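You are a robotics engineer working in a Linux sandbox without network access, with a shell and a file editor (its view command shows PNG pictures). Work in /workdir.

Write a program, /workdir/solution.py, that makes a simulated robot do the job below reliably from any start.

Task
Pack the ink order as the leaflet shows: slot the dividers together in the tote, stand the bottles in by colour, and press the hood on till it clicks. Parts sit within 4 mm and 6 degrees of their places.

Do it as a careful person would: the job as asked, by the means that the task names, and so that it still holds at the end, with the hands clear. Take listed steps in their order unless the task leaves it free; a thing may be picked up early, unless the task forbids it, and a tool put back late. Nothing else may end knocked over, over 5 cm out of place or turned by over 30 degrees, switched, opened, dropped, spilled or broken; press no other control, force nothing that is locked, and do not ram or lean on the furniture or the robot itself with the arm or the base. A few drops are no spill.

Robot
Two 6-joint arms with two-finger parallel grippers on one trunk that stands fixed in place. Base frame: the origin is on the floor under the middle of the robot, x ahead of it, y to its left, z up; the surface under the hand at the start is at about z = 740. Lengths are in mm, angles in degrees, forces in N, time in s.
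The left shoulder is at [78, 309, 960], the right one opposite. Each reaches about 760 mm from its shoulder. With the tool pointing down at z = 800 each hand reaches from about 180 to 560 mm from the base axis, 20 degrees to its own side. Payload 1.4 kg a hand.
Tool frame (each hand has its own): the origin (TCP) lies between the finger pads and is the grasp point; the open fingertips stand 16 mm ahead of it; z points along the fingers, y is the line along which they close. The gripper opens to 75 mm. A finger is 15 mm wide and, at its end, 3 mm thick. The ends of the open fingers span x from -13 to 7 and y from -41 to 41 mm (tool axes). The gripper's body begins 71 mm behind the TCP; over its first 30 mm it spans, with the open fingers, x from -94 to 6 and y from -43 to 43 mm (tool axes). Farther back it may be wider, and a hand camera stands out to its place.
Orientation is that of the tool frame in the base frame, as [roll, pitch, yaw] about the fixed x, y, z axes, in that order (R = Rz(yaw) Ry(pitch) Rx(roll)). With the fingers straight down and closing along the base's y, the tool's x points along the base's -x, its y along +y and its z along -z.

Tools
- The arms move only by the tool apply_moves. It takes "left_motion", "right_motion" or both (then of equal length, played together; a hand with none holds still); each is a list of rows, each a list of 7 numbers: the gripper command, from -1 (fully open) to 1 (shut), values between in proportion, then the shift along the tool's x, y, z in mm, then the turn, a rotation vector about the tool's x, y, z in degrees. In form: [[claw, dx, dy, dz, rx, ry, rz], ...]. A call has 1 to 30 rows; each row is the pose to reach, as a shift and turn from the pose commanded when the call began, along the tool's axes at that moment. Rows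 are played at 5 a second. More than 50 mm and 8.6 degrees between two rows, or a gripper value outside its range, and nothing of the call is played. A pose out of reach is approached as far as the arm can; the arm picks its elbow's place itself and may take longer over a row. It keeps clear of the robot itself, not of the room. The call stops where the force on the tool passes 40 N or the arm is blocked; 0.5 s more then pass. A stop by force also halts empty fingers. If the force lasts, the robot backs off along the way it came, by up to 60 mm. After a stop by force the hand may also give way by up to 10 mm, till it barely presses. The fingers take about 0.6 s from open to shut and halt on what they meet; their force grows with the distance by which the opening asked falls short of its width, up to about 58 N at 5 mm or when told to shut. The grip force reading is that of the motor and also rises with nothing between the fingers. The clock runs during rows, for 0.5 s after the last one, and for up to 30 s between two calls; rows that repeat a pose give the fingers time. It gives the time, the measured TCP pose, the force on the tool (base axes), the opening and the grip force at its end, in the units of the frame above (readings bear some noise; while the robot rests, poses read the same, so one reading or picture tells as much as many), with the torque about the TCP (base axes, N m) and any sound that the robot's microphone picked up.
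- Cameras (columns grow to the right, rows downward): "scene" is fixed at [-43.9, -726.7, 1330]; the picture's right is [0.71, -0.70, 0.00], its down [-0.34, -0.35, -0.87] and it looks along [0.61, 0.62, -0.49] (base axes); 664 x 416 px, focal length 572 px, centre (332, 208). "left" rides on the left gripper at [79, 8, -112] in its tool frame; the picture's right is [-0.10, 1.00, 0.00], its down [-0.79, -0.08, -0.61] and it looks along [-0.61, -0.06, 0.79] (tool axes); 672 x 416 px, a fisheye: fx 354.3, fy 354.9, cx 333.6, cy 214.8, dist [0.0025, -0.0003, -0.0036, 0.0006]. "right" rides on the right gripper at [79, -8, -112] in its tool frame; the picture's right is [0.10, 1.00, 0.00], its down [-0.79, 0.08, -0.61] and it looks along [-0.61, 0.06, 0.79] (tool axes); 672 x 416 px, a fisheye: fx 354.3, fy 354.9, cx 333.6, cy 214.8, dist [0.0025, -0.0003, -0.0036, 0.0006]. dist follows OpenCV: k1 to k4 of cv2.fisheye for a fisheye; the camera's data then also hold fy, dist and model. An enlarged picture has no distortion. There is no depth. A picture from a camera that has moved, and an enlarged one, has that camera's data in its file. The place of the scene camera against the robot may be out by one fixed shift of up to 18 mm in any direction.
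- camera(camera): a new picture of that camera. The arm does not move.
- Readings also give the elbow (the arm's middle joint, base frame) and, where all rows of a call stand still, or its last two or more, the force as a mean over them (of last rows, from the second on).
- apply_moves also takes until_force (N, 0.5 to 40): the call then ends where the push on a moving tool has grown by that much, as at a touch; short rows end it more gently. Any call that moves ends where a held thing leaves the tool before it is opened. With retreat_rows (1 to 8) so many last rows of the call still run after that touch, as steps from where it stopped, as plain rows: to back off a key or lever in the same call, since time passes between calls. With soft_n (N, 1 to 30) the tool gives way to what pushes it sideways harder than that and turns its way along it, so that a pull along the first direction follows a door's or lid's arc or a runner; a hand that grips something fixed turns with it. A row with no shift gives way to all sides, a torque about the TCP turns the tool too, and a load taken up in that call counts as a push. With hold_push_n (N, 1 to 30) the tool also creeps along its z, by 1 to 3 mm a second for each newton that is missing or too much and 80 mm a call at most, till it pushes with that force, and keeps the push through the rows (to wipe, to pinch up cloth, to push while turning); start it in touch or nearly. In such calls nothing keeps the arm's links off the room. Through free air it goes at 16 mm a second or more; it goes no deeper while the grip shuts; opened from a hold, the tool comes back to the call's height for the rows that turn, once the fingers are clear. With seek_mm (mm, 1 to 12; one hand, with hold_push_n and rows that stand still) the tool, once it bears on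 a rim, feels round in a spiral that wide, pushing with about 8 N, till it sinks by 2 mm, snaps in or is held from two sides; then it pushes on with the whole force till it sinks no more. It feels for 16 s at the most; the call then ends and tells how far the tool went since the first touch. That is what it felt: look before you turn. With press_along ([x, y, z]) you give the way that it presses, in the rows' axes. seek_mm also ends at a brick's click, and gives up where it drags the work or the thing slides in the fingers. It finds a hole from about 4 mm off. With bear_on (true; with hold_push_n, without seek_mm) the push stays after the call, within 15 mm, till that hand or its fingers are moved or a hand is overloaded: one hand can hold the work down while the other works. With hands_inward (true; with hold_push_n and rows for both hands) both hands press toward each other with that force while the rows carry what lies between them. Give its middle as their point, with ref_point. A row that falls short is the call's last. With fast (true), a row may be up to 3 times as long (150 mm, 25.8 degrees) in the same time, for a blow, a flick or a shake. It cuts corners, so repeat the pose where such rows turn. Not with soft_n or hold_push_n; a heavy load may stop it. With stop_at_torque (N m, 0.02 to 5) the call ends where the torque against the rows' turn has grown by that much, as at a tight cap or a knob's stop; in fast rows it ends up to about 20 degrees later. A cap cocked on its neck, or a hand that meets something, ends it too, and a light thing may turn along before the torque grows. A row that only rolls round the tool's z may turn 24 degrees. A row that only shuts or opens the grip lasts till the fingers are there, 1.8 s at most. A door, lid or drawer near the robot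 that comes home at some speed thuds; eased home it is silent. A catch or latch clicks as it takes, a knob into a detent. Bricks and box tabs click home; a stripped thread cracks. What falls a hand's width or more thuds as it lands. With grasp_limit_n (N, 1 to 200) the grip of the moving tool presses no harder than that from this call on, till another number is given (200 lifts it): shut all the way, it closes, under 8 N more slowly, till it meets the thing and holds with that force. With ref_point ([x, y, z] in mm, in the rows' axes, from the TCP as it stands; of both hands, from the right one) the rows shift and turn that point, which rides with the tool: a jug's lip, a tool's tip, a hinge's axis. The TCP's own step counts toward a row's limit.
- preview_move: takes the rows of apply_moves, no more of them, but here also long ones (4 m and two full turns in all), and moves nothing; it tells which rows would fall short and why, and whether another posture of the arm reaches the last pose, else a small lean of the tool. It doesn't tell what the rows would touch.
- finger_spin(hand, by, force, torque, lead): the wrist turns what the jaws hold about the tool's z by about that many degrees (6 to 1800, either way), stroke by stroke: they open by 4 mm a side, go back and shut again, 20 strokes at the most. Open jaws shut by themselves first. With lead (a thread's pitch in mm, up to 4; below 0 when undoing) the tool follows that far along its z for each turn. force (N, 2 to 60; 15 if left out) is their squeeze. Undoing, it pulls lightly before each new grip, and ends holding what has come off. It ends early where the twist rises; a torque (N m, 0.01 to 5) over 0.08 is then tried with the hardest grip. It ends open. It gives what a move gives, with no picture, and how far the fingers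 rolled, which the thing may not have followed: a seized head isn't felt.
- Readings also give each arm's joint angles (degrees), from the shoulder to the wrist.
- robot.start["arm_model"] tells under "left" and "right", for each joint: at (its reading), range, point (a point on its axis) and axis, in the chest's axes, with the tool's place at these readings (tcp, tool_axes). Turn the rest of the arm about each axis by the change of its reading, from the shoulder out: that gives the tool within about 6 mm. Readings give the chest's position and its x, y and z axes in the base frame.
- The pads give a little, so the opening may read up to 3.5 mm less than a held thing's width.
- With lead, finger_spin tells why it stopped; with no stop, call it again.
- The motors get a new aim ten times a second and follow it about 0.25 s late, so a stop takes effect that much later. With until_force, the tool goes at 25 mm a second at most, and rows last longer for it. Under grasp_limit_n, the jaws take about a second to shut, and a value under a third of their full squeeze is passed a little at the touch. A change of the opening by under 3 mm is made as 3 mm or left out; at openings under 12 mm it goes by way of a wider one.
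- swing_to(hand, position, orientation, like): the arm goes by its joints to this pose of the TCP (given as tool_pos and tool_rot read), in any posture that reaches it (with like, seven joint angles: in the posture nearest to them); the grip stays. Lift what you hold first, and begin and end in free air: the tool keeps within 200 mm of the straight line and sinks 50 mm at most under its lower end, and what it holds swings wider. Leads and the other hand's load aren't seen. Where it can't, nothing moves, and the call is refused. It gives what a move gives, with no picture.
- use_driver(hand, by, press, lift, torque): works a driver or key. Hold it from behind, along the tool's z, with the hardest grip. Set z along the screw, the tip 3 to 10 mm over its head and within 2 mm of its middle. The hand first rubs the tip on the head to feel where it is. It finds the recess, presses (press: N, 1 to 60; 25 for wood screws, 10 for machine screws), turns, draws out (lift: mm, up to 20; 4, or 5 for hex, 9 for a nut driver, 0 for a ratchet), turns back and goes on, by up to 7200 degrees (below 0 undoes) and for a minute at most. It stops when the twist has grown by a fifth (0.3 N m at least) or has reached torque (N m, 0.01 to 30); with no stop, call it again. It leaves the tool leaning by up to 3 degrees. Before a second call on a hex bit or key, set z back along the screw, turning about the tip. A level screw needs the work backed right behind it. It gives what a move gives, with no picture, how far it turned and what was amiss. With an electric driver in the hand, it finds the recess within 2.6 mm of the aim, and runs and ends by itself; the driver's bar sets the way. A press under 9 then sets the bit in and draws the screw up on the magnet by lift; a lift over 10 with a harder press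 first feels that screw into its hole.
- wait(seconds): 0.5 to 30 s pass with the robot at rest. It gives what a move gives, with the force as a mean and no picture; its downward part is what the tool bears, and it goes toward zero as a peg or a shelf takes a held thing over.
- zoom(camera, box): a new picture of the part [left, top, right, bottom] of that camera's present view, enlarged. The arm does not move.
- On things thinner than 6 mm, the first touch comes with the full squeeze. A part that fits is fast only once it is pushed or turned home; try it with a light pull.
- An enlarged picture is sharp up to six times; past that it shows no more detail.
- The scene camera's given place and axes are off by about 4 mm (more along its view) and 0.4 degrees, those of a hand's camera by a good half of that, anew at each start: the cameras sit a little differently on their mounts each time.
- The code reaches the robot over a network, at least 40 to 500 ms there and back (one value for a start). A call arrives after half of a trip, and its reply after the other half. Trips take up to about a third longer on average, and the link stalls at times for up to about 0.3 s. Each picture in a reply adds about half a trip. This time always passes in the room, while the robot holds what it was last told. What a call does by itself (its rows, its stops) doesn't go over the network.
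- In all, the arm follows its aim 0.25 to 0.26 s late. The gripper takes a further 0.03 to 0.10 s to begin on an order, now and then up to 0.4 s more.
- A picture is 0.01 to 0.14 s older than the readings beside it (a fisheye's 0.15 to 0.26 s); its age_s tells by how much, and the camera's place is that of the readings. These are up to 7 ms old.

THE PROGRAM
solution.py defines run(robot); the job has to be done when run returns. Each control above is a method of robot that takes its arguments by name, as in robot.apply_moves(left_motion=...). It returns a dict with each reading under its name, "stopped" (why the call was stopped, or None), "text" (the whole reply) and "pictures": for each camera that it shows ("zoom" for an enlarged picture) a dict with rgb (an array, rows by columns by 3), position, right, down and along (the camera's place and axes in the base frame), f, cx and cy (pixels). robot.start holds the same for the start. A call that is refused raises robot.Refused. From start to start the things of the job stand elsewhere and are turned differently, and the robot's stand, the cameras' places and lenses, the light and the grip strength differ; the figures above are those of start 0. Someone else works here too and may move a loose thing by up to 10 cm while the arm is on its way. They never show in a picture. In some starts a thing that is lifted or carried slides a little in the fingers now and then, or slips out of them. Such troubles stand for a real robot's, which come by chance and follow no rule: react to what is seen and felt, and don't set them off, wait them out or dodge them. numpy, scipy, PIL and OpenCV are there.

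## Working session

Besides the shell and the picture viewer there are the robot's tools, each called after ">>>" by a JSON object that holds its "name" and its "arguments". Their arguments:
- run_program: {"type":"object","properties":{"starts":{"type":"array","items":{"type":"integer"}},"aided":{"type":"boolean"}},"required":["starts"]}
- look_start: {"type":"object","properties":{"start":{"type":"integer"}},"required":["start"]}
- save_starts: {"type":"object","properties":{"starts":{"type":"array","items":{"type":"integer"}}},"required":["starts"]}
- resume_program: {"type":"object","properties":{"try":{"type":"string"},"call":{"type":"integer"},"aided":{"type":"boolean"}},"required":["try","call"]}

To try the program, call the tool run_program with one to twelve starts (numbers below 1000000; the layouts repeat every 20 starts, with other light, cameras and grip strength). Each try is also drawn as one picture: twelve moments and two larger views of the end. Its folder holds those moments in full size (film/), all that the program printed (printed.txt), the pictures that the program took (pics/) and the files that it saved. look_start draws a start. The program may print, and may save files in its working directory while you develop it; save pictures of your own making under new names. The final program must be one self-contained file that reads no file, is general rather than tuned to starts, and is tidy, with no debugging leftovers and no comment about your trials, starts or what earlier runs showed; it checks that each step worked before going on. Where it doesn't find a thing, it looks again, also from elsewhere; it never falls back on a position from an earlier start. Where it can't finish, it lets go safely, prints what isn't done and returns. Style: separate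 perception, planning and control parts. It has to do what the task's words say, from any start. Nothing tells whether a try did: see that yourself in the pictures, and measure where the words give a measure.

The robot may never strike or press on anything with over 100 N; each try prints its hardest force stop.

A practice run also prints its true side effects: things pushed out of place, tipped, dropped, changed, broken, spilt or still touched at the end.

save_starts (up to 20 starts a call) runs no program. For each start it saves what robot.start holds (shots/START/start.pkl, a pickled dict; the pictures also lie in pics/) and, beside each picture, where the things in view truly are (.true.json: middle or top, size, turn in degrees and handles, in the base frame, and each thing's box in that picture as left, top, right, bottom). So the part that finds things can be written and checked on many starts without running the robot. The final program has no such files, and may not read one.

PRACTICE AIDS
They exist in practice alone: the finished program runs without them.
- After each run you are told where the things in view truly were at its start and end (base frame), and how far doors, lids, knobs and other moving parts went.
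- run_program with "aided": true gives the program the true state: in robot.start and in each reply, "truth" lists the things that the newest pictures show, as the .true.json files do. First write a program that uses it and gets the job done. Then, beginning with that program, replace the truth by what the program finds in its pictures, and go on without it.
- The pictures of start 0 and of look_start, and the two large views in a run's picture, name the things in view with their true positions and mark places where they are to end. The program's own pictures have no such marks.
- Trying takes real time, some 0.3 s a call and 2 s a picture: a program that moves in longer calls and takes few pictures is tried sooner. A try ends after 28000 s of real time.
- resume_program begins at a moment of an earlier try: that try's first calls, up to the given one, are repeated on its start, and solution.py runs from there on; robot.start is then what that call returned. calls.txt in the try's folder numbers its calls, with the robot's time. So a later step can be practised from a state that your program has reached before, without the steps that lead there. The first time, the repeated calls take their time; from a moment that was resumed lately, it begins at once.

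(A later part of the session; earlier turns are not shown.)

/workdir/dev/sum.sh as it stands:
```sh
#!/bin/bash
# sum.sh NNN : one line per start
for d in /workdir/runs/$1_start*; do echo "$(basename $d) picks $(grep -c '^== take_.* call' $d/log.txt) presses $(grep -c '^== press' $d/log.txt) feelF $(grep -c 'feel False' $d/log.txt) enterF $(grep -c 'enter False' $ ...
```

>>> {"name": "run_program", "arguments": {"starts": [64,65,66,67,68,69,70,72,74,75,76,77]}}

```text
start 64: the program ran to its end; ended at 919 s after 584 calls; force stops 0; side effects: none; picture: runs/026_start64/film.png
truly, at the start (base frame, mm): short divider middle [524.0, 104.0, 782.0], turned -2.0 degrees; short divider middle [525.0, 142.0, 782.0], turned -2.0 degrees; short divider middle [527.0, 180.0, 782.0], turned -2.0 degrees; long divider middle [528.0, 218.0, 782.0], turned -2.0 degrees; long divider middle [530.0, 256.0, 782.0], turned -2.0 degrees; red ink bottle middle [526.0, -315.0, 791.0], turned -89.0 degrees; blue ink bottle middle [352.0, -162.0, 791.0], turned -89.0 degrees; blue ink bottle middle [387.0, -488.0, 791.0], turned -44.0 degrees; red ink bottle middle [594.0, -235.0, 791.0], turned -21.0 degrees; black ink bottle middle [404.0, -278.0, 791.0], turned -5.0 degrees; black ink bottle middle [519.0, -389.0, 791.0], turned 23.0 degrees; black ink bottle middle [358.0, -362.0, 791.0], turned 37.0 degrees; black ink bottle middle [594.0, -310.0, 791.0], turned 74.0 degrees; red ink bottle middle [476.0, -472.0, 791.0], turned 111.0 degrees; blue ink bottle middle [715.0, -448.0, 791.0], turned 151.0 degrees; blue ink bottle middle [501.0, -232.0, 791.0], turned 138.0 degrees
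truly, at the end (base frame, mm): short divider middle [534.0, -10.0, 784.0], turned 1.0 degrees; short divider middle [534.0, -60.0, 784.0], turned 0.0 degrees; short divider middle [534.0, -110.0, 784.0], turned 0.0 degrees; long divider middle [509.0, -60.0, 784.0], turned -90.0 degrees; long divider middle [559.0, -60.0, 784.0], turned -90.0 degrees; red ink bottle middle [483.0, -133.0, 799.0], turned -122.0 degrees; blue ink bottle middle [582.0, -37.0, 799.0], turned -90.0 degrees; blue ink bottle middle [481.0, -37.0, 799.0], turned 15.0 degrees; red ink bottle middle [582.0, 13.0, 799.0], turned -37.0 degrees; black ink bottle middle [532.0, -87.0, 799.0], turned 41.0 degrees; black ink bottle middle [532.0, -37.0, 799.0], turned 89.0 degrees; black ink bottle middle [533.0, 16.0, 799.0], turned 83.0 degrees; black ink bottle middle [533.0, -136.0, 799.0], turned 133.0 degrees; red ink bottle middle [481.0, 12.0, 799.0], turned 171.0 degrees; blue ink bottle middle [482.0, -84.0, 799.0], turned -172.0 degrees; blue ink bottle middle [582.0, -86.0, 799.0], turned 148.0 degrees
The order is packed.
calls 585 t 919.4 cpu 122

start 65: the program ran to its end; ended at 916 s after 613 calls; force stops 0; side effects: none; picture: runs/026_start65/film.png
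truly, at the start (base frame, mm): short divider middle [538.0, 155.0, 782.0], turned -7.0 degrees; short divider middle [543.0, 193.0, 782.0], turned -7.0 degrees; short divider middle [548.0, 231.0, 782.0], turned -7.0 degrees; long divider middle [552.0, 269.0, 782.0], turned -7.0 degrees; long divider middle [557.0, 306.0, 782.0], turned -7.0 degrees; red ink bottle middle [508.0, -263.0, 791.0], turned -95.0 degrees; blue ink bottle middle [378.0, -137.0, 791.0], turned -62.0 degrees; blue ink bottle middle [356.0, -277.0, 791.0], turned -55.0 degrees; red ink bottle middle [607.0, -180.0, 791.0], turned -1.0 degrees; black ink bottle middle [439.0, -248.0, 791.0], turned -13.0 degrees; black ink bottle middle [515.0, -338.0, 791.0], turned 25.0 degrees; black ink bottle middle [435.0, -328.0, 791.0], turned 45.0 degrees; black ink bottle middle [579.0, -262.0, 791.0], turned 78.0 degrees; red ink bottle middle [466.0, -416.0, 791.0], turned 92.0 degrees; blue ink bottle middle [559.0, -452.0, 791.0], turned 129.0 degrees; blue ink bottle middle [536.0, -191.0, 791.0], turned 145.0 degrees
truly, at the end (base frame, mm): short divider middle [534.0, 38.0, 784.0], turned 1.0 degrees; short divider middle [534.0, -12.0, 784.0], turned 0.0 degrees; short divider middle [534.0, -61.0, 784.0], turned 1.0 degrees; long divider middle [559.0, -11.0, 784.0], turned -90.0 degrees; long divider middle [509.0, -12.0, 784.0], turned -90.0 degrees; red ink bottle middle [483.0, -84.0, 799.0], turned -97.0 degrees; blue ink bottle middle [582.0, -36.0, 799.0], turned -75.0 degrees; blue ink bottle middle [483.0, -35.0, 799.0], turned -96.0 degrees; red ink bottle middle [581.0, 62.0, 799.0], turned -11.0 degrees; black ink bottle middle [533.0, 63.0, 799.0], turned 18.0 degrees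; black ink bottle middle [535.0, -37.0, 799.0], turned 104.0 degrees; black ink bottle middle [532.0, -88.0, 799.0], turned 133.0 degrees; black ink bottle middle [534.0, 15.0, 799.0], turned 143.0 degrees; red ink bottle middle [583.0, -85.0, 799.0], turned 127.0 degrees; blue ink bottle middle [484.0, 14.0, 799.0], turned -175.0 degrees; blue ink bottle middle [582.0, 11.0, 799.0], turned 166.0 degrees
The order is packed.
calls 614 t 915.8 cpu 136

start 66: the program ran to its end; ended at 1169 s after 572 calls; force stops 0; side effects: none; picture: runs/026_start66/film.png
truly, at the start (base frame, mm): short divider middle [539.0, 118.0, 782.0], turned 2.0 degrees; short divider middle [538.0, 156.0, 782.0], turned 2.0 degrees; short divider middle [537.0, 194.0, 782.0], turned 2.0 degrees; long divider middle [536.0, 232.0, 782.0], turned 2.0 degrees; long divider middle [535.0, 270.0, 782.0], turned 2.0 degrees; red ink bottle middle [513.0, -312.0, 791.0], turned -93.0 degrees; blue ink bottle middle [328.0, -159.0, 791.0], turned -45.0 degrees; blue ink bottle middle [323.0, -370.0, 791.0], turned -25.0 degrees; red ink bottle middle [590.0, -240.0, 791.0], turned -21.0 degrees; black ink bottle middle [328.0, -270.0, 791.0], turned -18.0 degrees; black ink bottle middle [515.0, -389.0, 791.0], turned 25.0 degrees; black ink bottle middle [420.0, -401.0, 791.0], turned 73.0 degrees; black ink bottle middle [590.0, -314.0, 791.0], turned 71.0 degrees; red ink bottle middle [464.0, -499.0, 791.0], turned 97.0 degrees; blue ink bottle middle [559.0, -501.0, 791.0], turned 113.0 degrees; blue ink bottle middle [414.0, -235.0, 791.0], turned 174.0 degrees
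truly, at the end (base frame, mm): short divider middle [535.0, -11.0, 784.0], turned 1.0 degrees; short divider middle [534.0, -61.0, 784.0], turned 0.0 degrees; short divider middle [534.0, -111.0, 784.0], turned 0.0 degrees; long divider middle [509.0, -60.0, 784.0], turned -90.0 degrees; long divider middle [559.0, -61.0, 784.0], turned -90.0 degrees; red ink bottle middle [483.0, 15.0, 799.0], turned -61.0 degrees; blue ink bottle middle [583.0, -38.0, 799.0], turned -43.0 degrees; blue ink bottle middle [482.0, -38.0, 799.0], turned 11.0 degrees; red ink bottle middle [584.0, -134.0, 799.0], turned -21.0 degrees; black ink bottle middle [532.0, 12.0, 799.0], turned 12.0 degrees; black ink bottle middle [534.0, -89.0, 799.0], turned 102.0 degrees; black ink bottle middle [535.0, -137.0, 799.0], turned 149.0 degrees; black ink bottle middle [532.0, -38.0, 799.0], turned 139.0 degrees; red ink bottle middle [485.0, -135.0, 799.0], turned 136.0 degrees; blue ink bottle middle [582.0, -87.0, 799.0], turned 156.0 degrees; blue ink bottle middle [483.0, -84.0, 799.0], turned 128.0 degrees
Setback with the hood: the hood slipped out of the fingers.
The order is packed.
calls 573 t 1168.9 cpu 115

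start 67: the program ran to its end; ended at 1027 s after 558 calls; force stops 0; side effects: none; picture: runs/026_start67/film.png
truly, at the start (base frame, mm): short divider middle [521.0, 166.0, 782.0], turned -11.0 degrees; short divider middle [528.0, 203.0, 782.0], turned -11.0 degrees; short divider middle [535.0, 240.0, 782.0], turned -11.0 degrees; long divider middle [543.0, 278.0, 782.0], turned -11.0 degrees; long divider middle [550.0, 315.0, 782.0], turned -11.0 degrees; red ink bottle middle [503.0, -264.0, 791.0], turned -96.0 degrees; blue ink bottle middle [394.0, -119.0, 791.0], turned -68.0 degrees; blue ink bottle middle [413.0, -426.0, 791.0], turned -66.0 degrees; red ink bottle middle [673.0, -186.0, 791.0], turned -20.0 degrees; black ink bottle middle [360.0, -194.0, 791.0], turned 18.0 degrees; black ink bottle middle [518.0, -337.0, 791.0], turned 19.0 degrees; black ink bottle middle [328.0, -321.0, 791.0], turned 43.0 degrees; black ink bottle middle [671.0, -275.0, 791.0], turned 60.0 degrees; red ink bottle middle [405.0, -326.0, 791.0], turned 115.0 degrees; blue ink bottle middle [625.0, -456.0, 791.0], turned 83.0 degrees; blue ink bottle middle [506.0, -181.0, 791.0], turned 142.0 degrees
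truly, at the end (base frame, mm): short divider middle [534.0, -11.0, 784.0], turned 0.0 degrees; short divider middle [534.0, -61.0, 784.0], turned 1.0 degrees; short divider middle [534.0, 38.0, 784.0], turned 2.0 degrees; long divider middle [559.0, -11.0, 784.0], turned -90.0 degrees; long divider middle [510.0, -12.0, 784.0], turned -90.0 degrees; red ink bottle middle [582.0, -86.0, 799.0], turned -97.0 degrees; blue ink bottle middle [583.0, -36.0, 799.0], turned -79.0 degrees; blue ink bottle middle [582.0, 11.0, 799.0], turned -15.0 degrees; red ink bottle middle [481.0, -86.0, 799.0], turned -12.0 degrees; black ink bottle middle [534.0, 61.0, 799.0], turned 40.0 degrees; black ink bottle middle [534.0, -35.0, 799.0], turned 85.0 degrees; black ink bottle middle [535.0, 13.0, 799.0], turned 119.0 degrees; black ink bottle middle [533.0, -87.0, 799.0], turned 88.0 degrees; red ink bottle middle [583.0, 66.0, 799.0], turned 112.0 degrees; blue ink bottle middle [484.0, -38.0, 799.0], turned 151.0 degrees; blue ink bottle middle [483.0, 12.0, 799.0], turned -174.0 degrees
The order is packed.
calls 559 t 1026.8 cpu 151

start 68: the program ran to its end; ended at 933 s after 608 calls; force stops 0; side effects: none; picture: runs/026_start68/film.png
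truly, at the start (base frame, mm): short divider middle [510.0, 169.0, 782.0], turned -5.0 degrees; short divider middle [514.0, 207.0, 782.0], turned -5.0 degrees; short divider middle [517.0, 245.0, 782.0], turned -5.0 degrees; long divider middle [520.0, 283.0, 782.0], turned -5.0 degrees; long divider middle [524.0, 321.0, 782.0], turned -5.0 degrees; red ink bottle middle [509.0, -262.0, 791.0], turned -94.0 degrees; blue ink bottle middle [362.0, -120.0, 791.0], turned -93.0 degrees; blue ink bottle middle [351.0, -355.0, 791.0], turned -71.0 degrees; red ink bottle middle [634.0, -176.0, 791.0], turned -24.0 degrees; black ink bottle middle [392.0, -230.0, 791.0], turned 2.0 degrees; black ink bottle middle [515.0, -338.0, 791.0], turned 25.0 degrees; black ink bottle middle [430.0, -361.0, 791.0], turned 46.0 degrees; black ink bottle middle [635.0, -265.0, 791.0], turned 85.0 degrees; red ink bottle middle [514.0, -436.0, 791.0], turned 88.0 degrees; blue ink bottle middle [598.0, -450.0, 791.0], turned 119.0 degrees; blue ink bottle middle [516.0, -190.0, 791.0], turned 135.0 degrees
truly, at the end (base frame, mm): short divider middle [534.0, 40.0, 784.0], turned 0.0 degrees; short divider middle [534.0, -10.0, 784.0], turned -1.0 degrees; short divider middle [534.0, -59.0, 784.0], turned -2.0 degrees; long divider middle [559.0, -10.0, 784.0], turned -90.0 degrees; long divider middle [509.0, -9.0, 784.0], turned -90.0 degrees; red ink bottle middle [483.0, 65.0, 799.0], turned -59.0 degrees; blue ink bottle middle [582.0, -37.0, 799.0], turned -106.0 degrees; blue ink bottle middle [582.0, 13.0, 799.0], turned -31.0 degrees; red ink bottle middle [481.0, -85.0, 799.0], turned -33.0 degrees; black ink bottle middle [534.0, 15.0, 799.0], turned 56.0 degrees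; black ink bottle middle [534.0, -34.0, 799.0], turned 93.0 degrees; black ink bottle middle [534.0, 69.0, 799.0], turned 94.0 degrees; black ink bottle middle [533.0, -83.0, 799.0], turned 152.0 degrees; red ink bottle middle [582.0, -85.0, 799.0], turned 109.0 degrees; blue ink bottle middle [484.0, -35.0, 799.0], turned 108.0 degrees; blue ink bottle middle [483.0, 16.0, 799.0], turned 150.0 degrees
The order is packed.
calls 609 t 933.5 cpu 132

start 69: the program ran to its end; ended at 956 s after 541 calls; force stops 0; side effects: none; picture: runs/026_start69/film.png
truly, at the start (base frame, mm): short divider middle [529.0, 154.0, 782.0], turned 1.0 degrees; short divider middle [528.0, 192.0, 782.0], turned 1.0 degrees; short divider middle [528.0, 230.0, 782.0], turned 1.0 degrees; long divider middle [528.0, 268.0, 782.0], turned 1.0 degrees; long divider middle [527.0, 306.0, 782.0], turned 1.0 degrees; red ink bottle middle [504.0, -264.0, 791.0], turned -88.0 degrees; blue ink bottle middle [352.0, -117.0, 791.0], turned -68.0 degrees; blue ink bottle middle [384.0, -433.0, 791.0], turned -39.0 degrees; red ink bottle middle [596.0, -185.0, 791.0], turned -18.0 degrees; black ink bottle middle [366.0, -276.0, 791.0], turned 12.0 degrees; black ink bottle middle [514.0, -342.0, 791.0], turned 24.0 degrees; black ink bottle middle [420.0, -349.0, 791.0], turned 42.0 degrees; black ink bottle middle [646.0, -262.0, 791.0], turned 91.0 degrees; red ink bottle middle [467.0, -457.0, 791.0], turned 75.0 degrees; blue ink bottle middle [581.0, -434.0, 791.0], turned 103.0 degrees; blue ink bottle middle [519.0, -178.0, 791.0], turned 137.0 degrees
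truly, at the end (base frame, mm): short divider middle [534.0, 40.0, 784.0], turned 2.0 degrees; short divider middle [534.0, -10.0, 784.0], turned 0.0 degrees; short divider middle [535.0, -61.0, 784.0], turned 0.0 degrees; long divider middle [509.0, -11.0, 784.0], turned -90.0 degrees; long divider middle [559.0, -10.0, 784.0], turned -90.0 degrees; red ink bottle middle [583.0, 65.0, 799.0], turned -96.0 degrees; blue ink bottle middle [583.0, 12.0, 799.0], turned -71.0 degrees; blue ink bottle middle [484.0, -33.0, 799.0], turned -48.0 degrees; red ink bottle middle [583.0, -85.0, 799.0], turned -19.0 degrees; black ink bottle middle [534.0, 14.0, 799.0], turned 68.0 degrees; black ink bottle middle [534.0, -34.0, 799.0], turned 97.0 degrees; black ink bottle middle [533.0, 63.0, 799.0], turned 81.0 degrees; black ink bottle middle [533.0, -88.0, 799.0], turned 153.0 degrees; red ink bottle middle [485.0, -84.0, 799.0], turned 131.0 degrees; blue ink bottle middle [482.0, 14.0, 799.0], turned 150.0 degrees; blue ink bottle middle [582.0, -37.0, 799.0], turned 146.0 degrees
The order is packed.
calls 542 t 956.2 cpu 122

start 70: the program ran to its end; ended at 1176 s after 602 calls; force stops 0; side effects: none; picture: runs/026_start70/film.png
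truly, at the start (base frame, mm): short divider middle [520.0, 162.0, 782.0], turned 9.0 degrees; short divider middle [514.0, 200.0, 782.0], turned 9.0 degrees; short divider middle [509.0, 237.0, 782.0], turned 9.0 degrees; long divider middle [503.0, 275.0, 782.0], turned 9.0 degrees; long divider middle [497.0, 312.0, 782.0], turned 9.0 degrees; red ink bottle middle [521.0, -267.0, 791.0], turned -89.0 degrees; blue ink bottle middle [370.0, -162.0, 791.0], turned -79.0 degrees; blue ink bottle middle [363.0, -354.0, 791.0], turned -28.0 degrees; red ink bottle middle [642.0, -196.0, 791.0], turned -13.0 degrees; black ink bottle middle [344.0, -240.0, 791.0], turned -33.0 degrees; black ink bottle middle [518.0, -333.0, 791.0], turned 11.0 degrees; black ink bottle middle [439.0, -325.0, 791.0], turned 73.0 degrees; black ink bottle middle [681.0, -283.0, 791.0], turned 72.0 degrees; red ink bottle middle [493.0, -454.0, 791.0], turned 108.0 degrees; blue ink bottle middle [646.0, -435.0, 791.0], turned 138.0 degrees; blue ink bottle middle [546.0, -182.0, 791.0], turned 139.0 degrees
truly, at the end (base frame, mm): short divider middle [520.0, 163.0, 782.0], turned 9.0 degrees; short divider middle [514.0, 200.0, 782.0], turned 9.0 degrees; short divider middle [535.0, -42.0, 819.0], turned 0.0 degrees; long divider middle [510.0, -10.0, 784.0], turned -90.0 degrees; long divider middle [560.0, -10.0, 784.0], turned -90.0 degrees; red ink bottle middle [521.0, -267.0, 791.0], turned -89.0 degrees; blue ink bottle middle [370.0, -162.0, 791.0], turned -79.0 degrees; blue ink bottle middle [363.0, -354.0, 791.0], turned -28.0 degrees; red ink bottle middle [642.0, -196.0, 791.0], turned -13.0 degrees; black ink bottle middle [344.0, -240.0, 791.0], turned -33.0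 degrees; black ink bottle middle [518.0, -333.0, 791.0], turned 11.0 degrees; black ink bottle middle [439.0, -325.0, 791.0], turned 73.0 degrees; black ink bottle middle [681.0, -283.0, 791.0], turned 72.0 degrees; red ink bottle middle [493.0, -454.0, 791.0], turned 108.0 degrees; blue ink bottle middle [646.0, -435.0, 791.0], turned 138.0 degrees; blue ink bottle middle [546.0, -182.0, 791.0], turned 139.0 degrees
Setback with divider 3: the short divider does not stand on the tote's floor.
Setback with divider 3: the short divider does not stand on the tote's floor.
Setback with divider 3: the short divider does not stand on the tote's floor.
Setback with divider 3: the short divider does not stand on the tote's floor.
Setback with divider 3: the short divider does not stand on the tote's floor.
Setback with divider 3: the short divider does not stand on the tote's floor.
Setback with divider 3: the short divider does not stand on the tote's floor.
Setback with divider 3: the short divider does not stand on the tote's floor.
Not done: divider 3, divider 4, divider 5, the black bottles, the blue bottles, the red bottles, the hood.
calls 603 t 1175.7 cpu 87

start 72: the program ran to its end; ended at 1108 s after 567 calls; force stops 0; side effects: none; picture: runs/026_start72/film.png
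truly, at the start (base frame, mm): short divider middle [535.0, 112.0, 782.0], turned 6.0 degrees; short divider middle [531.0, 150.0, 782.0], turned 6.0 degrees; short divider middle [528.0, 188.0, 782.0], turned 6.0 degrees; long divider middle [524.0, 225.0, 782.0], turned 6.0 degrees; long divider middle [520.0, 263.0, 782.0], turned 6.0 degrees; red ink bottle middle [518.0, -310.0, 791.0], turned -80.0 degrees; blue ink bottle middle [378.0, -132.0, 791.0], turned -69.0 degrees; blue ink bottle middle [318.0, -396.0, 791.0], turned -72.0 degrees; red ink bottle middle [646.0, -223.0, 791.0], turned -4.0 degrees; black ink bottle middle [389.0, -280.0, 791.0], turned 4.0 degrees; black ink bottle middle [515.0, -388.0, 791.0], turned 25.0 degrees; black ink bottle middle [433.0, -400.0, 791.0], turned 44.0 degrees; black ink bottle middle [605.0, -313.0, 791.0], turned 55.0 degrees; red ink bottle middle [468.0, -494.0, 791.0], turned 101.0 degrees; blue ink bottle middle [673.0, -386.0, 791.0], turned 79.0 degrees; blue ink bottle middle [574.0, -237.0, 791.0], turned 131.0 degrees
truly, at the end (base frame, mm): short divider middle [534.0, -9.0, 784.0], turned 0.0 degrees; short divider middle [534.0, -60.0, 784.0], turned -1.0 degrees; short divider middle [534.0, -109.0, 784.0], turned -3.0 degrees; long divider middle [509.0, -59.0, 784.0], turned -90.0 degrees; long divider middle [559.0, -60.0, 784.0], turned -90.0 degrees; red ink bottle middle [481.0, -129.0, 799.0], turned -105.0 degrees; blue ink bottle middle [583.0, -85.0, 799.0], turned -78.0 degrees; blue ink bottle middle [583.0, -36.0, 799.0], turned -32.0 degrees; red ink bottle middle [484.0, 14.0, 799.0], turned -24.0 degrees; black ink bottle middle [533.0, 14.0, 799.0], turned 30.0 degrees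; black ink bottle middle [534.0, -85.0, 799.0], turned 104.0 degrees; black ink bottle middle [534.0, -36.0, 799.0], turned 130.0 degrees; black ink bottle middle [534.0, -135.0, 799.0], turned 126.0 degrees; red ink bottle middle [581.0, 18.0, 799.0], turned 125.0 degrees; blue ink bottle middle [482.0, -83.0, 799.0], turned 92.0 degrees; blue ink bottle middle [482.0, -35.0, 799.0], turned 162.0 degrees
The order is packed.
calls 568 t 1108.3 cpu 117

start 74: the program ran to its end; ended at 753 s after 448 calls; force stops 0; side effects: none; picture: runs/026_start74/film.png
truly, at the start (base frame, mm): short divider middle [469.0, 214.0, 782.0], turned 4.0 degrees; short divider middle [466.0, 252.0, 782.0], turned 4.0 degrees; short divider middle [463.0, 290.0, 782.0], turned 4.0 degrees; long divider middle [461.0, 328.0, 782.0], turned 4.0 degrees; long divider middle [458.0, 366.0, 782.0], turned 4.0 degrees; red ink bottle middle [500.0, -212.0, 791.0], turned -92.0 degrees; blue ink bottle middle [382.0, -143.0, 791.0], turned -44.0 degrees; blue ink bottle middle [346.0, -314.0, 791.0], turned -11.0 degrees; red ink bottle middle [589.0, -140.0, 791.0], turned -24.0 degrees; black ink bottle middle [370.0, -219.0, 791.0], turned 7.0 degrees; black ink bottle middle [519.0, -282.0, 791.0], turned 23.0 degrees; black ink bottle middle [424.0, -305.0, 791.0], turned 45.0 degrees; black ink bottle middle [590.0, -214.0, 791.0], turned 71.0 degrees; red ink bottle middle [522.0, -381.0, 791.0], turned 95.0 degrees; blue ink bottle middle [706.0, -340.0, 791.0], turned 130.0 degrees; blue ink bottle middle [477.0, -136.0, 791.0], turned 148.0 degrees
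truly, at the end (base frame, mm): short divider middle [534.0, 91.0, 784.0], turned 0.0 degrees; short divider middle [534.0, 40.0, 784.0], turned 0.0 degrees; short divider middle [534.0, -9.0, 784.0], turned -1.0 degrees; long divider middle [558.0, 40.0, 784.0], turned -90.0 degrees; long divider middle [509.0, 41.0, 784.0], turned -90.0 degrees; red ink bottle middle [500.0, -212.0, 791.0], turned -92.0 degrees; blue ink bottle middle [583.0, 67.0, 799.0], turned -21.0 degrees; blue ink bottle middle [581.0, 14.0, 799.0], turned 4.0 degrees; red ink bottle middle [589.0, -140.0, 791.0], turned -24.0 degrees; black ink bottle middle [533.0, 115.0, 799.0], turned 48.0 degrees; black ink bottle middle [533.0, -35.0, 799.0], turned 80.0 degrees; black ink bottle middle [535.0, 16.0, 799.0], turned 97.0 degrees; black ink bottle middle [534.0, 67.0, 799.0], turned 128.0 degrees; red ink bottle middle [522.0, -381.0, 791.0], turned 95.0 degrees; blue ink bottle middle [706.0, -340.0, 791.0], turned 130.0 degrees; blue ink bottle middle [483.0, 64.0, 799.0], turned 150.0 degrees
Setback with the blue bottles: the blue bottle is not where it was.
Setback with the blue bottles: the blue bottle is not where it was.
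Setback with the blue bottles: the blue bottle is not where it was.
Setback with the blue bottles: the blue bottle is not where it was.
Setback with the blue bottles: the blue bottle is not where it was.
Setback with the blue bottles: the blue bottle is not where it was.
Setback with the blue bottles: the blue bottle is not where it was.
Setback with the blue bottles: the blue bottle is not where it was.
Not done: the blue bottles, the red bottles, the hood.
calls 449 t 753.3 cpu 124

start 75: the program ran to its end; ended at 1097 s after 647 calls; force stops 0; side effects: none; picture: runs/026_start75/film.png
truly, at the start (base frame, mm): short divider middle [520.0, 152.0, 782.0], turned 1.0 degrees; short divider middle [520.0, 190.0, 782.0], turned 1.0 degrees; short divider middle [519.0, 228.0, 782.0], turned 1.0 degrees; long divider middle [519.0, 266.0, 782.0], turned 1.0 degrees; long divider middle [519.0, 304.0, 782.0], turned 1.0 degrees; red ink bottle middle [512.0, -263.0, 791.0], turned -87.0 degrees; blue ink bottle middle [370.0, -182.0, 791.0], turned -81.0 degrees; blue ink bottle middle [385.0, -426.0, 791.0], turned -78.0 degrees; red ink bottle middle [651.0, -188.0, 791.0], turned -16.0 degrees; black ink bottle middle [361.0, -260.0, 791.0], turned 33.0 degrees; black ink bottle middle [434.0, -263.0, 791.0], turned 2.0 degrees; black ink bottle middle [481.0, -339.0, 791.0], turned 45.0 degrees; black ink bottle middle [600.0, -265.0, 791.0], turned 77.0 degrees; red ink bottle middle [489.0, -445.0, 791.0], turned 65.0 degrees; blue ink bottle middle [695.0, -414.0, 791.0], turned 99.0 degrees; blue ink bottle middle [508.0, -192.0, 791.0], turned 150.0 degrees
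truly, at the end (base frame, mm): short divider middle [536.0, 40.0, 784.0], turned 3.0 degrees; short divider middle [535.0, -10.0, 784.0], turned 1.0 degrees; short divider middle [535.0, -60.0, 784.0], turned 1.0 degrees; long divider middle [510.0, -11.0, 784.0], turned -91.0 degrees; long divider middle [560.0, -9.0, 784.0], turned -90.0 degrees; red ink bottle middle [582.0, -86.0, 799.0], turned -80.0 degrees; blue ink bottle middle [586.0, -37.0, 799.0], turned -79.0 degrees; blue ink bottle middle [585.0, 14.0, 799.0], turned -27.0 degrees; red ink bottle middle [486.0, -84.0, 799.0], turned 5.0 degrees; black ink bottle middle [535.0, 63.0, 799.0], turned 67.0 degrees; black ink bottle middle [536.0, 13.0, 799.0], turned 47.0 degrees; black ink bottle middle [536.0, -35.0, 799.0], turned 106.0 degrees; black ink bottle middle [534.0, -87.0, 799.0], turned 134.0 degrees; red ink bottle middle [583.0, 65.0, 799.0], turned 86.0 degrees; blue ink bottle middle [482.0, -37.0, 799.0], turned 104.0 degrees; blue ink bottle middle [483.0, 13.0, 799.0], turned 175.0 degrees
The order is packed.
calls 648 t 1096.9 cpu 199

start 76: the program ran to its end; ended at 1027 s after 582 calls; force stops 0; side effects: none; picture: runs/026_start76/film.png
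truly, at the start (base frame, mm): short divider middle [532.0, 160.0, 782.0], turned -6.0 degrees; short divider middle [536.0, 198.0, 782.0], turned -6.0 degrees; short divider middle [540.0, 236.0, 782.0], turned -6.0 degrees; long divider middle [544.0, 274.0, 782.0], turned -6.0 degrees; long divider middle [548.0, 311.0, 782.0], turned -6.0 degrees; red ink bottle middle [508.0, -267.0, 791.0], turned -92.0 degrees; blue ink bottle middle [361.0, -132.0, 791.0], turned -55.0 degrees; blue ink bottle middle [360.0, -293.0, 791.0], turned -8.0 degrees; red ink bottle middle [590.0, -190.0, 791.0], turned -21.0 degrees; black ink bottle middle [408.0, -219.0, 791.0], turned -11.0 degrees; black ink bottle middle [515.0, -338.0, 791.0], turned 25.0 degrees; black ink bottle middle [439.0, -338.0, 791.0], turned 74.0 degrees; black ink bottle middle [579.0, -262.0, 791.0], turned 76.0 degrees; red ink bottle middle [500.0, -431.0, 791.0], turned 65.0 degrees; blue ink bottle middle [584.0, -452.0, 791.0], turned 110.0 degrees; blue ink bottle middle [494.0, -199.0, 791.0], turned 140.0 degrees
truly, at the end (base frame, mm): short divider middle [534.0, 40.0, 784.0], turned 2.0 degrees; short divider middle [534.0, -10.0, 784.0], turned -1.0 degrees; short divider middle [534.0, -61.0, 784.0], turned 0.0 degrees; long divider middle [559.0, -10.0, 784.0], turned -90.0 degrees; long divider middle [509.0, -10.0, 784.0], turned -90.0 degrees; red ink bottle middle [484.0, -86.0, 799.0], turned -43.0 degrees; blue ink bottle middle [584.0, 13.0, 799.0], turned -52.0 degrees; blue ink bottle middle [583.0, -36.0, 799.0], turned -2.0 degrees; red ink bottle middle [582.0, 64.0, 799.0], turned -32.0 degrees; black ink bottle middle [532.0, -87.0, 799.0], turned 52.0 degrees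; black ink bottle middle [531.0, 13.0, 799.0], turned 81.0 degrees; black ink bottle middle [533.0, 65.0, 799.0], turned 118.0 degrees; black ink bottle middle [533.0, -38.0, 799.0], turned 140.0 degrees; red ink bottle middle [481.0, 61.0, 799.0], turned 123.0 degrees; blue ink bottle middle [481.0, -32.0, 799.0], turned -148.0 degrees; blue ink bottle middle [481.0, 15.0, 799.0], turned 147.0 degrees
Setback with the black bottles: the black bottle is not where it was.
Setback with the blue bottles: the blue bottle slipped out of the fingers.
Setback with the red bottles: the red bottle slipped out of the fingers.
The order is packed.
calls 583 t 1027.2 cpu 136

start 77: the program ran to its end; ended at 1114 s after 600 calls; force stops 0; side effects: none; picture: runs/026_start77/film.png
truly, at the start (base frame, mm): short divider middle [531.0, 155.0, 782.0], turned 1.0 degrees; short divider middle [530.0, 193.0, 782.0], turned 1.0 degrees; short divider middle [529.0, 231.0, 782.0], turned 1.0 degrees; long divider middle [528.0, 269.0, 782.0], turned 1.0 degrees; long divider middle [527.0, 307.0, 782.0], turned 1.0 degrees; red ink bottle middle [499.0, -265.0, 791.0], turned -91.0 degrees; blue ink bottle middle [349.0, -167.0, 791.0], turned -96.0 degrees; blue ink bottle middle [403.0, -442.0, 791.0], turned -35.0 degrees; red ink bottle middle [622.0, -192.0, 791.0], turned -17.0 degrees; black ink bottle middle [338.0, -259.0, 791.0], turned -3.0 degrees; black ink bottle middle [515.0, -338.0, 791.0], turned 25.0 degrees; black ink bottle middle [424.0, -210.0, 791.0], turned 11.0 degrees; black ink bottle middle [614.0, -261.0, 791.0], turned 86.0 degrees; red ink bottle middle [503.0, -438.0, 791.0], turned 96.0 degrees; blue ink bottle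 middle [693.0, -352.0, 791.0], turned 115.0 degrees; blue ink bottle middle [498.0, -186.0, 791.0], turned 135.0 degrees
truly, at the end (base frame, mm): short divider middle [534.0, 39.0, 784.0], turned 0.0 degrees; short divider middle [534.0, -11.0, 784.0], turned 0.0 degrees; short divider middle [534.0, -61.0, 784.0], turned 0.0 degrees; long divider middle [509.0, -11.0, 784.0], turned -90.0 degrees; long divider middle [559.0, -11.0, 784.0], turned -90.0 degrees; red ink bottle middle [485.0, -84.0, 799.0], turned -144.0 degrees; blue ink bottle middle [583.0, -38.0, 799.0], turned -97.0 degrees; blue ink bottle middle [583.0, 12.0, 799.0], turned 14.0 degrees; red ink bottle middle [582.0, -85.0, 799.0], turned -24.0 degrees; black ink bottle middle [534.0, 65.0, 799.0], turned 26.0 degrees; black ink bottle middle [533.0, -88.0, 799.0], turned 94.0 degrees; black ink bottle middle [534.0, 11.0, 799.0], turned 74.0 degrees; black ink bottle middle [532.0, -38.0, 799.0], turned 142.0 degrees; red ink bottle middle [482.0, 62.0, 799.0], turned 161.0 degrees; blue ink bottle middle [481.0, -38.0, 799.0], turned 143.0 degrees; blue ink bottle middle [481.0, 13.0, 799.0], turned 152.0 degrees
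The order is packed.
calls 601 t 1113.7 cpu 116
```

```bash
cd /workdir; dev/sum.sh 026; grep -h "  packed" runs/026_start{64,72,76,77}/log.txt | awk 'NF>30' | cut -c1-330; grep -vE '^      fit' runs/026_start70/log.txt | awk '/== take_divider short/{c++} c==1' | head -90 | cut -c1-200
```

```text
026_start64 picks 18 presses 1 feelF 0 enterF 0 seatF 0 steerF 0 | The order is packed.  calls 585 t 919.4 cpu 122
026_start65 picks 18 presses 1 feelF 0 enterF 0 seatF 1 steerF 1 | The order is packed.  calls 614 t 915.8 cpu 136
026_start66 picks 19 presses 1 feelF 1 enterF 0 seatF 0 steerF 0 | Setback with the hood: the hood slipped out of the fingers. The order is packed.  calls 573 t 1168.9 cpu 115
026_start67 picks 18 presses 1 feelF 0 enterF 0 seatF 0 steerF 1 | The order is packed.  calls 559 t 1026.8 cpu 151
026_start68 picks 18 presses 1 feelF 0 enterF 0 seatF 0 steerF 1 | The order is packed.  calls 609 t 933.5 cpu 132
026_start69 picks 18 presses 1 feelF 0 enterF 0 seatF 1 steerF 1 | The order is packed.  calls 542 t 956.2 cpu 122
026_start70 picks 3 presses 0 feelF 0 enterF 2 seatF 35 steerF 3 | Setback with divider 3: the short divider does not stand on the tote's floor. Setback with divider 3: the short divider does not stand on the tote's f calls 603 t 1175.7 cpu 87
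026_start72 picks 18 presses 1 feelF 0 enterF 0 seatF 0 steerF 2 | The order is packed.  calls 568 t 1108.3 cpu 117
026_start74 picks 20 presses 0 feelF 0 enterF 0 seatF 0 steerF 0 | Setback with the blue bottles: the blue bottle is not where it was. Setback with the blue bottles: the blue bottle is not where it was. Setback with t calls 449 t 753.3 cpu 124
026_start75 picks 18 presses 1 feelF 0 enterF 1 seatF 1 steerF 0 | The order is packed.  calls 648 t 1096.9 cpu 199
026_start76 picks 23 presses 1 feelF 0 enterF 0 seatF 0 steerF 0 | Setback with the black bottles: the black bottle is not where it was. Setback with the blue bottles: the blue bottle slipped out of the fingers. Setba calls 583 t 1027.2 cpu 136
026_start77 picks 18 presses 1 feelF 0 enterF 0 seatF 0 steerF 1 | The order is packed.  calls 601 t 1113.7 cpu 116
  packed bla[-1.3 -1.9 -1.0] bla[-0.5 0.3 -0.9] bla[-1.1 -1.4 -0.6] bla[-0.2 -1.3 -0.3] blu[-2.0 -2.0 -1.4] blu[-1.3 -1.9 -1.7] blu[-1.4 -1.1 -1.2] red[-1.1 0.6 -1.0] blu[-1.9 1.2 -0.4] red[-1.9 -2.1 -1.9] red[-0.4 1.7 -0.0] red[0.0 0.0 0.0]
  packed red[-0.1 -0.0 -0.9] bla[-0.6 -0.6 -0.5] bla[-0.7 -1.3 -1.2] bla[-0.3 -0.8 -0.5] bla[-0.1 -2.1 -0.9] blu[-1.9 1.2 -0.8] blu[-1.8 -0.1 -1.0] blu[-1.9 -1.0 -1.4] blu[-1.3 -0.9 -1.3] red[-3.0 1.9 -1.2] red[-2.2 5.5 -0.8] red[-0.3 -2.5 -1.0]
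  packed bla[-1.6 -0.7 -0.7] bla[0.0 0.0 0.0] bla[-1.4 -1.7 -0.5] bla[-0.8 -2.0 -0.6] blu[0.1 -1.3 -0.6] blu[-0.6 -0.5 -0.8] blu[-2.4 0.4 -0.7] blu[-2.6 2.9 -0.3] red[0.0 0.0 0.0] red[0.0 0.0 0.0] red[-1.1 -0.0 -0.9]
  packed bla[-1.8 -0.7 -0.9] bla[0.0 0.0 0.0] bla[-1.2 -1.7 -0.6] bla[-0.6 -2.0 -0.7] blu[0.2 -1.8 -0.8] blu[-0.6 -0.5 -0.9] blu[-2.1 0.3 -1.0] blu[-2.3 3.1 -0.5] red[0.0 0.0 0.0] red[0.0 0.0 0.0] red[-0.8 0.2 -1.2] red[0.5 -0.9 -0.3]
  packed bla[-1.4 -2.3 -0.8] bla[-0.3 -1.9 -0.5] bla[0.6 -2.2 -0.8] bla[-0.2 -0.0 -0.8] red[0.0 0.0 0.0] blu[-0.3 -1.4 -0.8] blu[-2.1 -0.7 -1.1] blu[-0.2 -1.7 -1.0] blu[-1.9 -1.8 -0.9] red[1.3 1.1 0.0] red[-1.6 -1.3 -1.5] red[-0.9 0.9 -0.8]
== take_divider short divider call 79 t 155
    play left c81 t164 n32 dq[-13.98 -40.84 65.38 -41.75 38.87 77.49] lag[-0.28 -0.77 0.48 -0.34 0.42 0.54] b108 z125.7 F[0 0 1] w18.0 
    look left pic36 f301
    play left c83 t167 n6 dq[0.07 3.84 0.17 -2.09 0.48 0.01] lag[-0.08 0.56 -0.04 -0.01 0.22 0.16] b108 z103.5 F[0 -1 1] w18.0 
   step want[-0.00 3.90 -0.00 -1.73 0.33 -0.00] got[0.07 3.84 0.17 -2.09 0.48 0.01]
    look left pic37 f301
  steer True left[1.7 -1.0 0.5 0.3 -1.6 -0.0]
    look left pic38 f301
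    play left c86 t172 n14 dq[-0.03 4.01 4.74 -9.35 -0.57 -0.01] lag[0.02 0.37 0.68 -0.66 -0.16 0.18] b113 z68.7 F[1 0 0] w18.0 
   step want[-0.00 3.86 4.85 -9.76 -0.29 -0.00] got[-0.03 4.01 4.74 -9.35 -0.57 -0.01]
    look left pic39 f301
    play left c88 t175 n3 dq[0.47 0.57 0.20 -1.46 0.69 -0.01] lag[0.43 0.39 -0.06 -0.23 0.66 0.19] b113 z66.7 F[0 0 0] w18.0 
   step want[0.38 0.49 -0.00 -1.33 0.98 -0.00] got[0.47 0.57 0.20 -1.46 0.69 -0.01]
    look left pic40 f301
  steer True left[-1.5 -0.9 -0.7 -0.2 -0.5 0.2]
    play left c90 t178 n2 dq[0.31 0.09 -0.01 -0.02 0.54 -0.04] lag[0.16 0.38 -0.05 -0.26 0.16 0.20] b113 z66.8 F[-1 1 0] w2.0 
    play left c91 t180 n5 dq[-0.16 -5.46 -2.52 7.74 -0.08 -0.09] lag[0.23 -0.82 -0.64 0.51 0.18 0.27] b111 z101.9 F[1 0 0] w2.0 
== take_divider done: short divider in tote frame [-35.7 250.8 41.4 0.3 0.2 9.1] base [502.9 241.5 781.4]
== set_divider short divider call 91 t 180
    play left c92 t185 n20 dq[32.65 29.99 -58.63 31.09 14.77 19.78] lag[0.40 0.83 -0.52 0.11 0.64 0.63] b52 z153.1 F[-0 2 -1] w2.0 
    look left pic41 f301
    look right pic42 f847
  gate[0 0 0] land[-0.4 -10.2 16.8 2.6 1.0 -0.8]
    play left c95 t188 n6 dq[-2.19 -0.03 -0.06 2.30 -2.97 1.07] lag[-0.27 -0.07 0.08 -0.25 -0.34 0.40] b52 z146.0 F[-2 1 -0] w2.0 
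   step want[-1.98 -0.00 -0.00 1.79 -3.21 0.86] got[-2.19 -0.03 -0.06 2.30 -2.97 1.07]
    look right pic43 f890
  gate[0 0 0] land[-2.2 1.7 8.6 1.6 3.8 0.8]
    play left c97 t191 n3 dq[0.09 0.37 -0.04 -0.85 0.21 -0.22] lag[-0.03 0.75 0.06 -0.37 0.46 -0.23] b52 z144.3 F[-1 1 -0] w2.0 
   step want[-0.00 0.48 -0.00 -0.86 0.17 -0.25] got[0.09 0.37 -0.04 -0.85 0.21 -0.22]
    look right pic44 f894
  gate[0 0 0] land[0.8 -0.7 7.5 1.2 3.3 0.7]
    play left c99 t193 n2 dq[0.16 -0.20 0.54 -0.60 0.03 -0.38] lag[-0.09 0.14 -0.53 0.47 0.10 -0.15] b52 z143.9 F[1 -2 -0] w2.0 
   step want[-0.00 -0.00 -0.00 -0.00 -0.00 -0.31] got[0.16 -0.20 0.54 -0.60 0.03 -0.38]
    look right pic45 f894
  gate[0 0 0] land[1.2 -1.0 6.9 1.3 3.2 0.5]
    play left c101 t195 n2 dq[0.02 0.08 0.03 0.15 -0.03 0.12] lag[0.05 -0.14 -0.01 0.16 0.15 0.04] b52 z142.8 F[2 -1 -0] w2.0 
   step want[-0.00 -0.00 -0.00 0.22 -0.00 -0.00] got[0.02 0.08 0.03 0.15 -0.03 0.12]
    look right pic46 f901
  gate[0 0 0] land[0.8 -0.3 5.5 1.2 3.1 0.4]
    play left c103 t198 n3 dq[-0.04 0.55 -0.03 -0.18 0.09 -0.04] lag[0.11 1.37 0.05 0.04 0.03 0.20] b52 z138.3 F[-0 1 2] w2.0 
   step want[0.00 1.25 0.00 0.00 0.00 0.00] got[-0.04 0.55 -0.03 -0.18 0.09 -0.04]
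    look right pic47 f918
  gate[0 0 0] land[1.5 -0.8 1.8 1.2 3.0 0.6]
    play left c105 t200 n3 dq[-0.01 0.18 -0.21 -0.02 0.10 0.05] lag[0.08 1.37 0.23 -0.12 0.02 0.11] b52 z138.0 F[-2 2 2] w2.0 
   step want[0.00 0.88 0.00 0.00 0.00 0.00] got[-0.01 0.18 -0.21 -0.02 0.10 0.05]
    look right pic48 f918
  gate[0 0 0] land[2.2 -1.1 1.7 1.2 2.9 0.7]
    play left c107 t202 n2 dq[-0.03 -0.29 0.30 -0.35 -0.09 -0.09] lag[0.10 -1.14 -0.28 0.22 0.21 0.26] b52 z139.4 F[1 -1 -0] w2.0 
   step want[0.00 -0.62 0.00 0.00 0.00 0.00] got[-0.03 -0.29 0.30 -0.35 -0.09 -0.09]
    look right pic49 f910
  gate[0 0 0] land[2.6 -1.5 2.0 1.0 2.8 0.6]
    play left c109 t204 n2 dq[0.03 -0.12 0.05 0.08 0.01 0.02] lag[0.04 -1.19 -0.03 0.46 0.11 0.14] b53 z140.1 F[2 -3 0] w2.0 
   step want[-0.00 -0.50 -0.00 0.45 -0.00 -0.00] got[0.03 -0.12 0.05 0.08 0.01 0.02]
    look right pic50 f908
  gate[0 0 0] land[2.1 -0.7 2.4 1.1 2.8 0.6]
    play left c111 t207 n2 dq[0.07 -0.38 0.16 -0.02 0.04 0.03] lag[-0.00 -1.23 -0.15 0.71 0.08 0.13] b53 z142.7 F[1 -1 0] w2.0 
   step want[-0.00 -0.42 -0.00 0.23 -0.00 -0.00] got[0.07 -0.38 0.16 -0.02 0.04 0.03]
    look right pic51 f902
  gate[0 0 0] land[1.9 -0.1 5.2 1.4 2.7 0.5]
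    play left c113 t209 n2 dq[0.05 0.02 0.24 -0.24 0.01 0.28] lag[0.02 -0.19 -0.22 0.10 0.11 0.44] b53 z141.5 F[1 0 -0] w2.0 
   step want[-0.00 -0.00 -0.00 -0.00 -0.00 0.20] got[0.05 0.02 0.24 -0.24 0.01 0.28]
    look right pic52 f905
  gate[0 0 0] land[1.6 -0.6 4.6 1.0 2.8 0.8]
    play left c115 t211 n2 dq[0.01 0.09 -0.19 0.20 -0.03 -0.42] lag[0.06 -0.26 0.21 -0.34 0.15 -0.15] b53 z141.5 F[-0 1 -0] w2.0 
   step want[-0.00 -0.00 -0.00 -0.00 -0.00 -0.35] got[0.01 0.09 -0.19 0.20 -0.03 -0.42]
    look right pic53 f905
  gate[0 0 0] land[1.4 -0.8 4.7 1.2 2.9 0.4]
    play left c117 t214 n3 dq[-0.03 0.33 0.13 -0.16 0.03 0.10] lag[0.10 1.42 -0.12 0.03 0.09 0.06] b53 z138.0 F[-2 1 2] w2.0 
   step want[0.00 1.16 0.00 0.00 0.00 0.00] got[-0.03 0.33 0.13 -0.16 0.03 0.10]
    look right pic54 f913
  gate[0 0 0] land[1.6 -1.2 1.9 1.1 2.8 0.5]
    play left c119 t216 n3 dq[0.05 0.16 -0.17 0.06 0.06 -0.01] lag[0.01 2.14 0.19 -0.19 0.06 0.17] b53 z137.5 F[-2 2 3] w2.0 
   step want[0.00 0.88 0.00 0.00 0.00 0.00] got[0.05 0.16 -0.17 0.06 0.06 -0.01]
    look right pic55 f913
  gate[0 0 0] land[1.9 -1.2 1.9 1.2 2.8 0.6]
    play left c121 t218 n2 dq[0.04 -0.17 -0.07 -0.05 0.16 -0.01] lag[0.03 -1.37 0.08 -0.09 -0.04 0.16] b53 z139.6 F[1 -1 -1] w2.0 
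   step want[0.00 -0.61 0.00 0.00 0.00 0.00] got[0.04 -0.17 -0.07 -0.05 0.16 -0.01]
    look right pic56 f905
  gate[0 0 0] land[2.3 -1.4 2.2 1.2 2.7 0.6]
    play left c123 t220 n2 dq[-0.07 -0.58 0.01 0.25 -0.06 -0.04] lag[0.13 -1.26 0.00 0.25 0.18 0.19] b53 z144.4 F[1 -1 -1] w2.0 
   step want[-0.00 -0.47 -0.00 0.40 -0.00 -0.00] got[-0.07 -0.58 0.01 0.25 -0.06 -0.04]
    look right pic57 f894
  gate[0 0 0] land[1.3 -0.6 7.2 1.3 2.9 0.5]
    play left c125 t223 n3 dq[0.06 0.45 0.43 -0.27 0.08 -0.00] lag[0.01 1.48 -0.41 0.18 0.04 0.16] b53 z138.3 F[-1 0 1] w2.0 
   step want[0.00 1.42 0.00 0.00 0.00 0.00] got[0.06 0.45 0.43 -0.27 0.08 -0.00]
    look right pic58 f922
  gate[0 0 0] land[1.2 -0.2 2.1 1.3 2.7 0.5]
    play left c127 t225 n2 dq[-0.14 -0.27 0.28 -0.17 -0.02 0.06] lag[0.20 -1.14 -0.27 0.08 0.14 0.09] b53 z139.3 F[1 -1 0] w2.0 
   step want[-0.00 -0.39 -0.00 -0.00 -0.00 -0.00] got[-0.14 -0.27 0.28 -0.17 -0.02 0.06]
    look right pic59 f905
```

```bash
cd /workdir; grep -B14 -m2 "not where" runs/026_start74/log.txt | cut -c1-220; grep -B12 -m1 "not where" runs/026_start76/log.txt | cut -c1-220; cat runs/026_start64/printed.txt | head -3; ls runs/026_start64 | grep -v '^o'
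```

```text
    look right pic162 f301
      fit bottle s0.56 n107 d[-0.9 -1.6 -1.8 -0.8 0.2 0.1] 0.0s
    play right c369 t578 n3 dq[0.43 0.50 0.73 -0.84 -0.61 0.06] lag[0.45 1.71 -0.95 0.62 -0.32 0.01] b37 z138.8 F[-2 0 0] w43.9 
   step want[0.27 1.47 -0.00 -0.00 -0.40 -0.00] got[0.43 0.50 0.73 -0.84 -0.61 0.06]
    look right pic163 f301
      fit bottle s0.47 n89 d[-1.1 2.9 -1.3 -0.6 0.4 0.4] 0.3s
    play right c371 t580 n3 dq[0.43 1.01 0.59 -0.62 0.31 0.15] lag[0.22 1.51 -0.81 0.40 0.12 0.59] b37 z126.2 F[-2 -1 1] w43.9 
   step want[0.25 0.95 -0.00 -0.00 0.32 0.30] got[0.43 1.01 0.59 -0.62 0.31 0.15]
    look right pic164 f301
      fit bottle s0.41 n80 d[1.0 -0.5 1.1 -0.3 0.0 0.0] 0.3s
  steer True left[-2.4 -1.6 -1.6 0.2 -0.4 0.3]
    play right c373 t582 n5 dq[-0.16 1.43 6.39 -8.31 -0.05 0.29] lag[-0.13 1.53 -0.81 0.18 0.14 0.36] b43 z89.3 F[-2 -1 1] w43.9 
    look right pic165 f301
      fit bottle s0.00 n5 d[0.0 0.0 0.0 0.0 0.0 0.0] 0.1s
!! Setback with the blue bottles: the blue bottle is not where it was. call 374 t 582
--
      fit bottle s0.19 n85 d[0.2 -0.3 0.6 -3.7 -0.0 -0.0] 0.0s
      fit bottle s0.11 n49 d[0.1 -3.3 2.3 -2.6 0.0 0.0] 0.0s
      fit bottle s0.12 n145 d[-2.3 5.6 -1.2 4.6 -0.1 -0.2] 0.0s
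      fit bottle s0.17 n155 d[-1.3 0.9 1.2 8.4 -0.0 0.1] 0.0s
  bottles red[503 -201] red[526 -370] red[592 -128] red[620 -312] blu[713 -327] 12
 plan blue bottle right g0 lean50 cost46 from[712 -327] to[483 24 748] tilt0
== take_bottle blue bottle call 379 t 595
    play right c380 t603 n21 dq[5.71 41.04 -28.10 -49.14 9.03 12.00] lag[0.30 1.15 -0.74 -0.83 0.23 0.36] b33 z139.6 F[-3 1 -0] w43.9 
    look right pic168 f301
      fit bottle s0.55 n100 d[2.7 2.4 -3.3 -0.1 0.2 0.2] 0.0s
  steer True left[6.9 3.1 9.6 0.0 -0.0 -0.1]
    play right c382 t605 n7 dq[0.35 3.08 5.71 -9.12 0.18 0.01] lag[0.19 1.48 -0.55 0.08 0.19 0.44] b39 z90.9 F[-1 -0 0] w43.9 
    look right pic169 f301
      fit bottle s0.35 n15 d[-0.1 0.2 -0.4 0.0 -0.2 0.0] 0.2s
!! Setback with the blue bottles: the blue bottle is not where it was. call 383 t 605
      fit tote s0.50 n803 d[0.2 -0.5 -0.2 0.0 -0.3 -0.1] 0.1s
      fit bottle s0.70 n31 d[0.1 0.8 0.1 0.3 -0.2 0.1] 0.0s
  gate[0 0 0] land[0.6 0.6 -0.4 0.2 -0.2 -0.4]
  enter True
    play right c208 t327 n2 dq[0.03 0.12 -0.25 0.10 0.01 0.07] lag[-0.05 0.50 -0.10 -0.47 -0.14 0.02] b52 z105.1 F[-1 0 -0] w39.8 
    play right c209 t329 n6 dq[-0.11 -2.32 -6.51 7.77 -0.11 -0.06] lag[0.05 -0.76 -1.31 1.03 -0.00 0.07] b45 z153.7 F[-0 0 -1] w39.8 
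== set_bottle done: black bottle in tote frame [0.0 25.0 7.6 0.0 0.0 56.8] base [535.3 19.4 747.6]
 plan black bottle right g0 lean30 cost23 from[582 -256] to[535 -31 748] tilt0
== take_bottle black bottle call 209 t 329
    play right c210 t334 n19 dq[-27.01 -10.33 19.60 -7.34 11.12 15.84] lag[-0.36 -1.37 0.97 -0.65 0.23 0.47] b65 z139.9 F[2 1 0] w44.0 
    look right pic97 f301
      fit bottle s0.34 n145 d[3.3 -10.0 7.5 0.1 -0.9 -0.8] 0.4s
!! Setback with the black bottles: the black bottle is not where it was. call 211 t 334
The order is packed.
calls 585 t 919.4 cpu 122
calls.txt
ev.pkl
film
film.png
log.txt
pics
printed.txt
snap.pkl
solution.py
```

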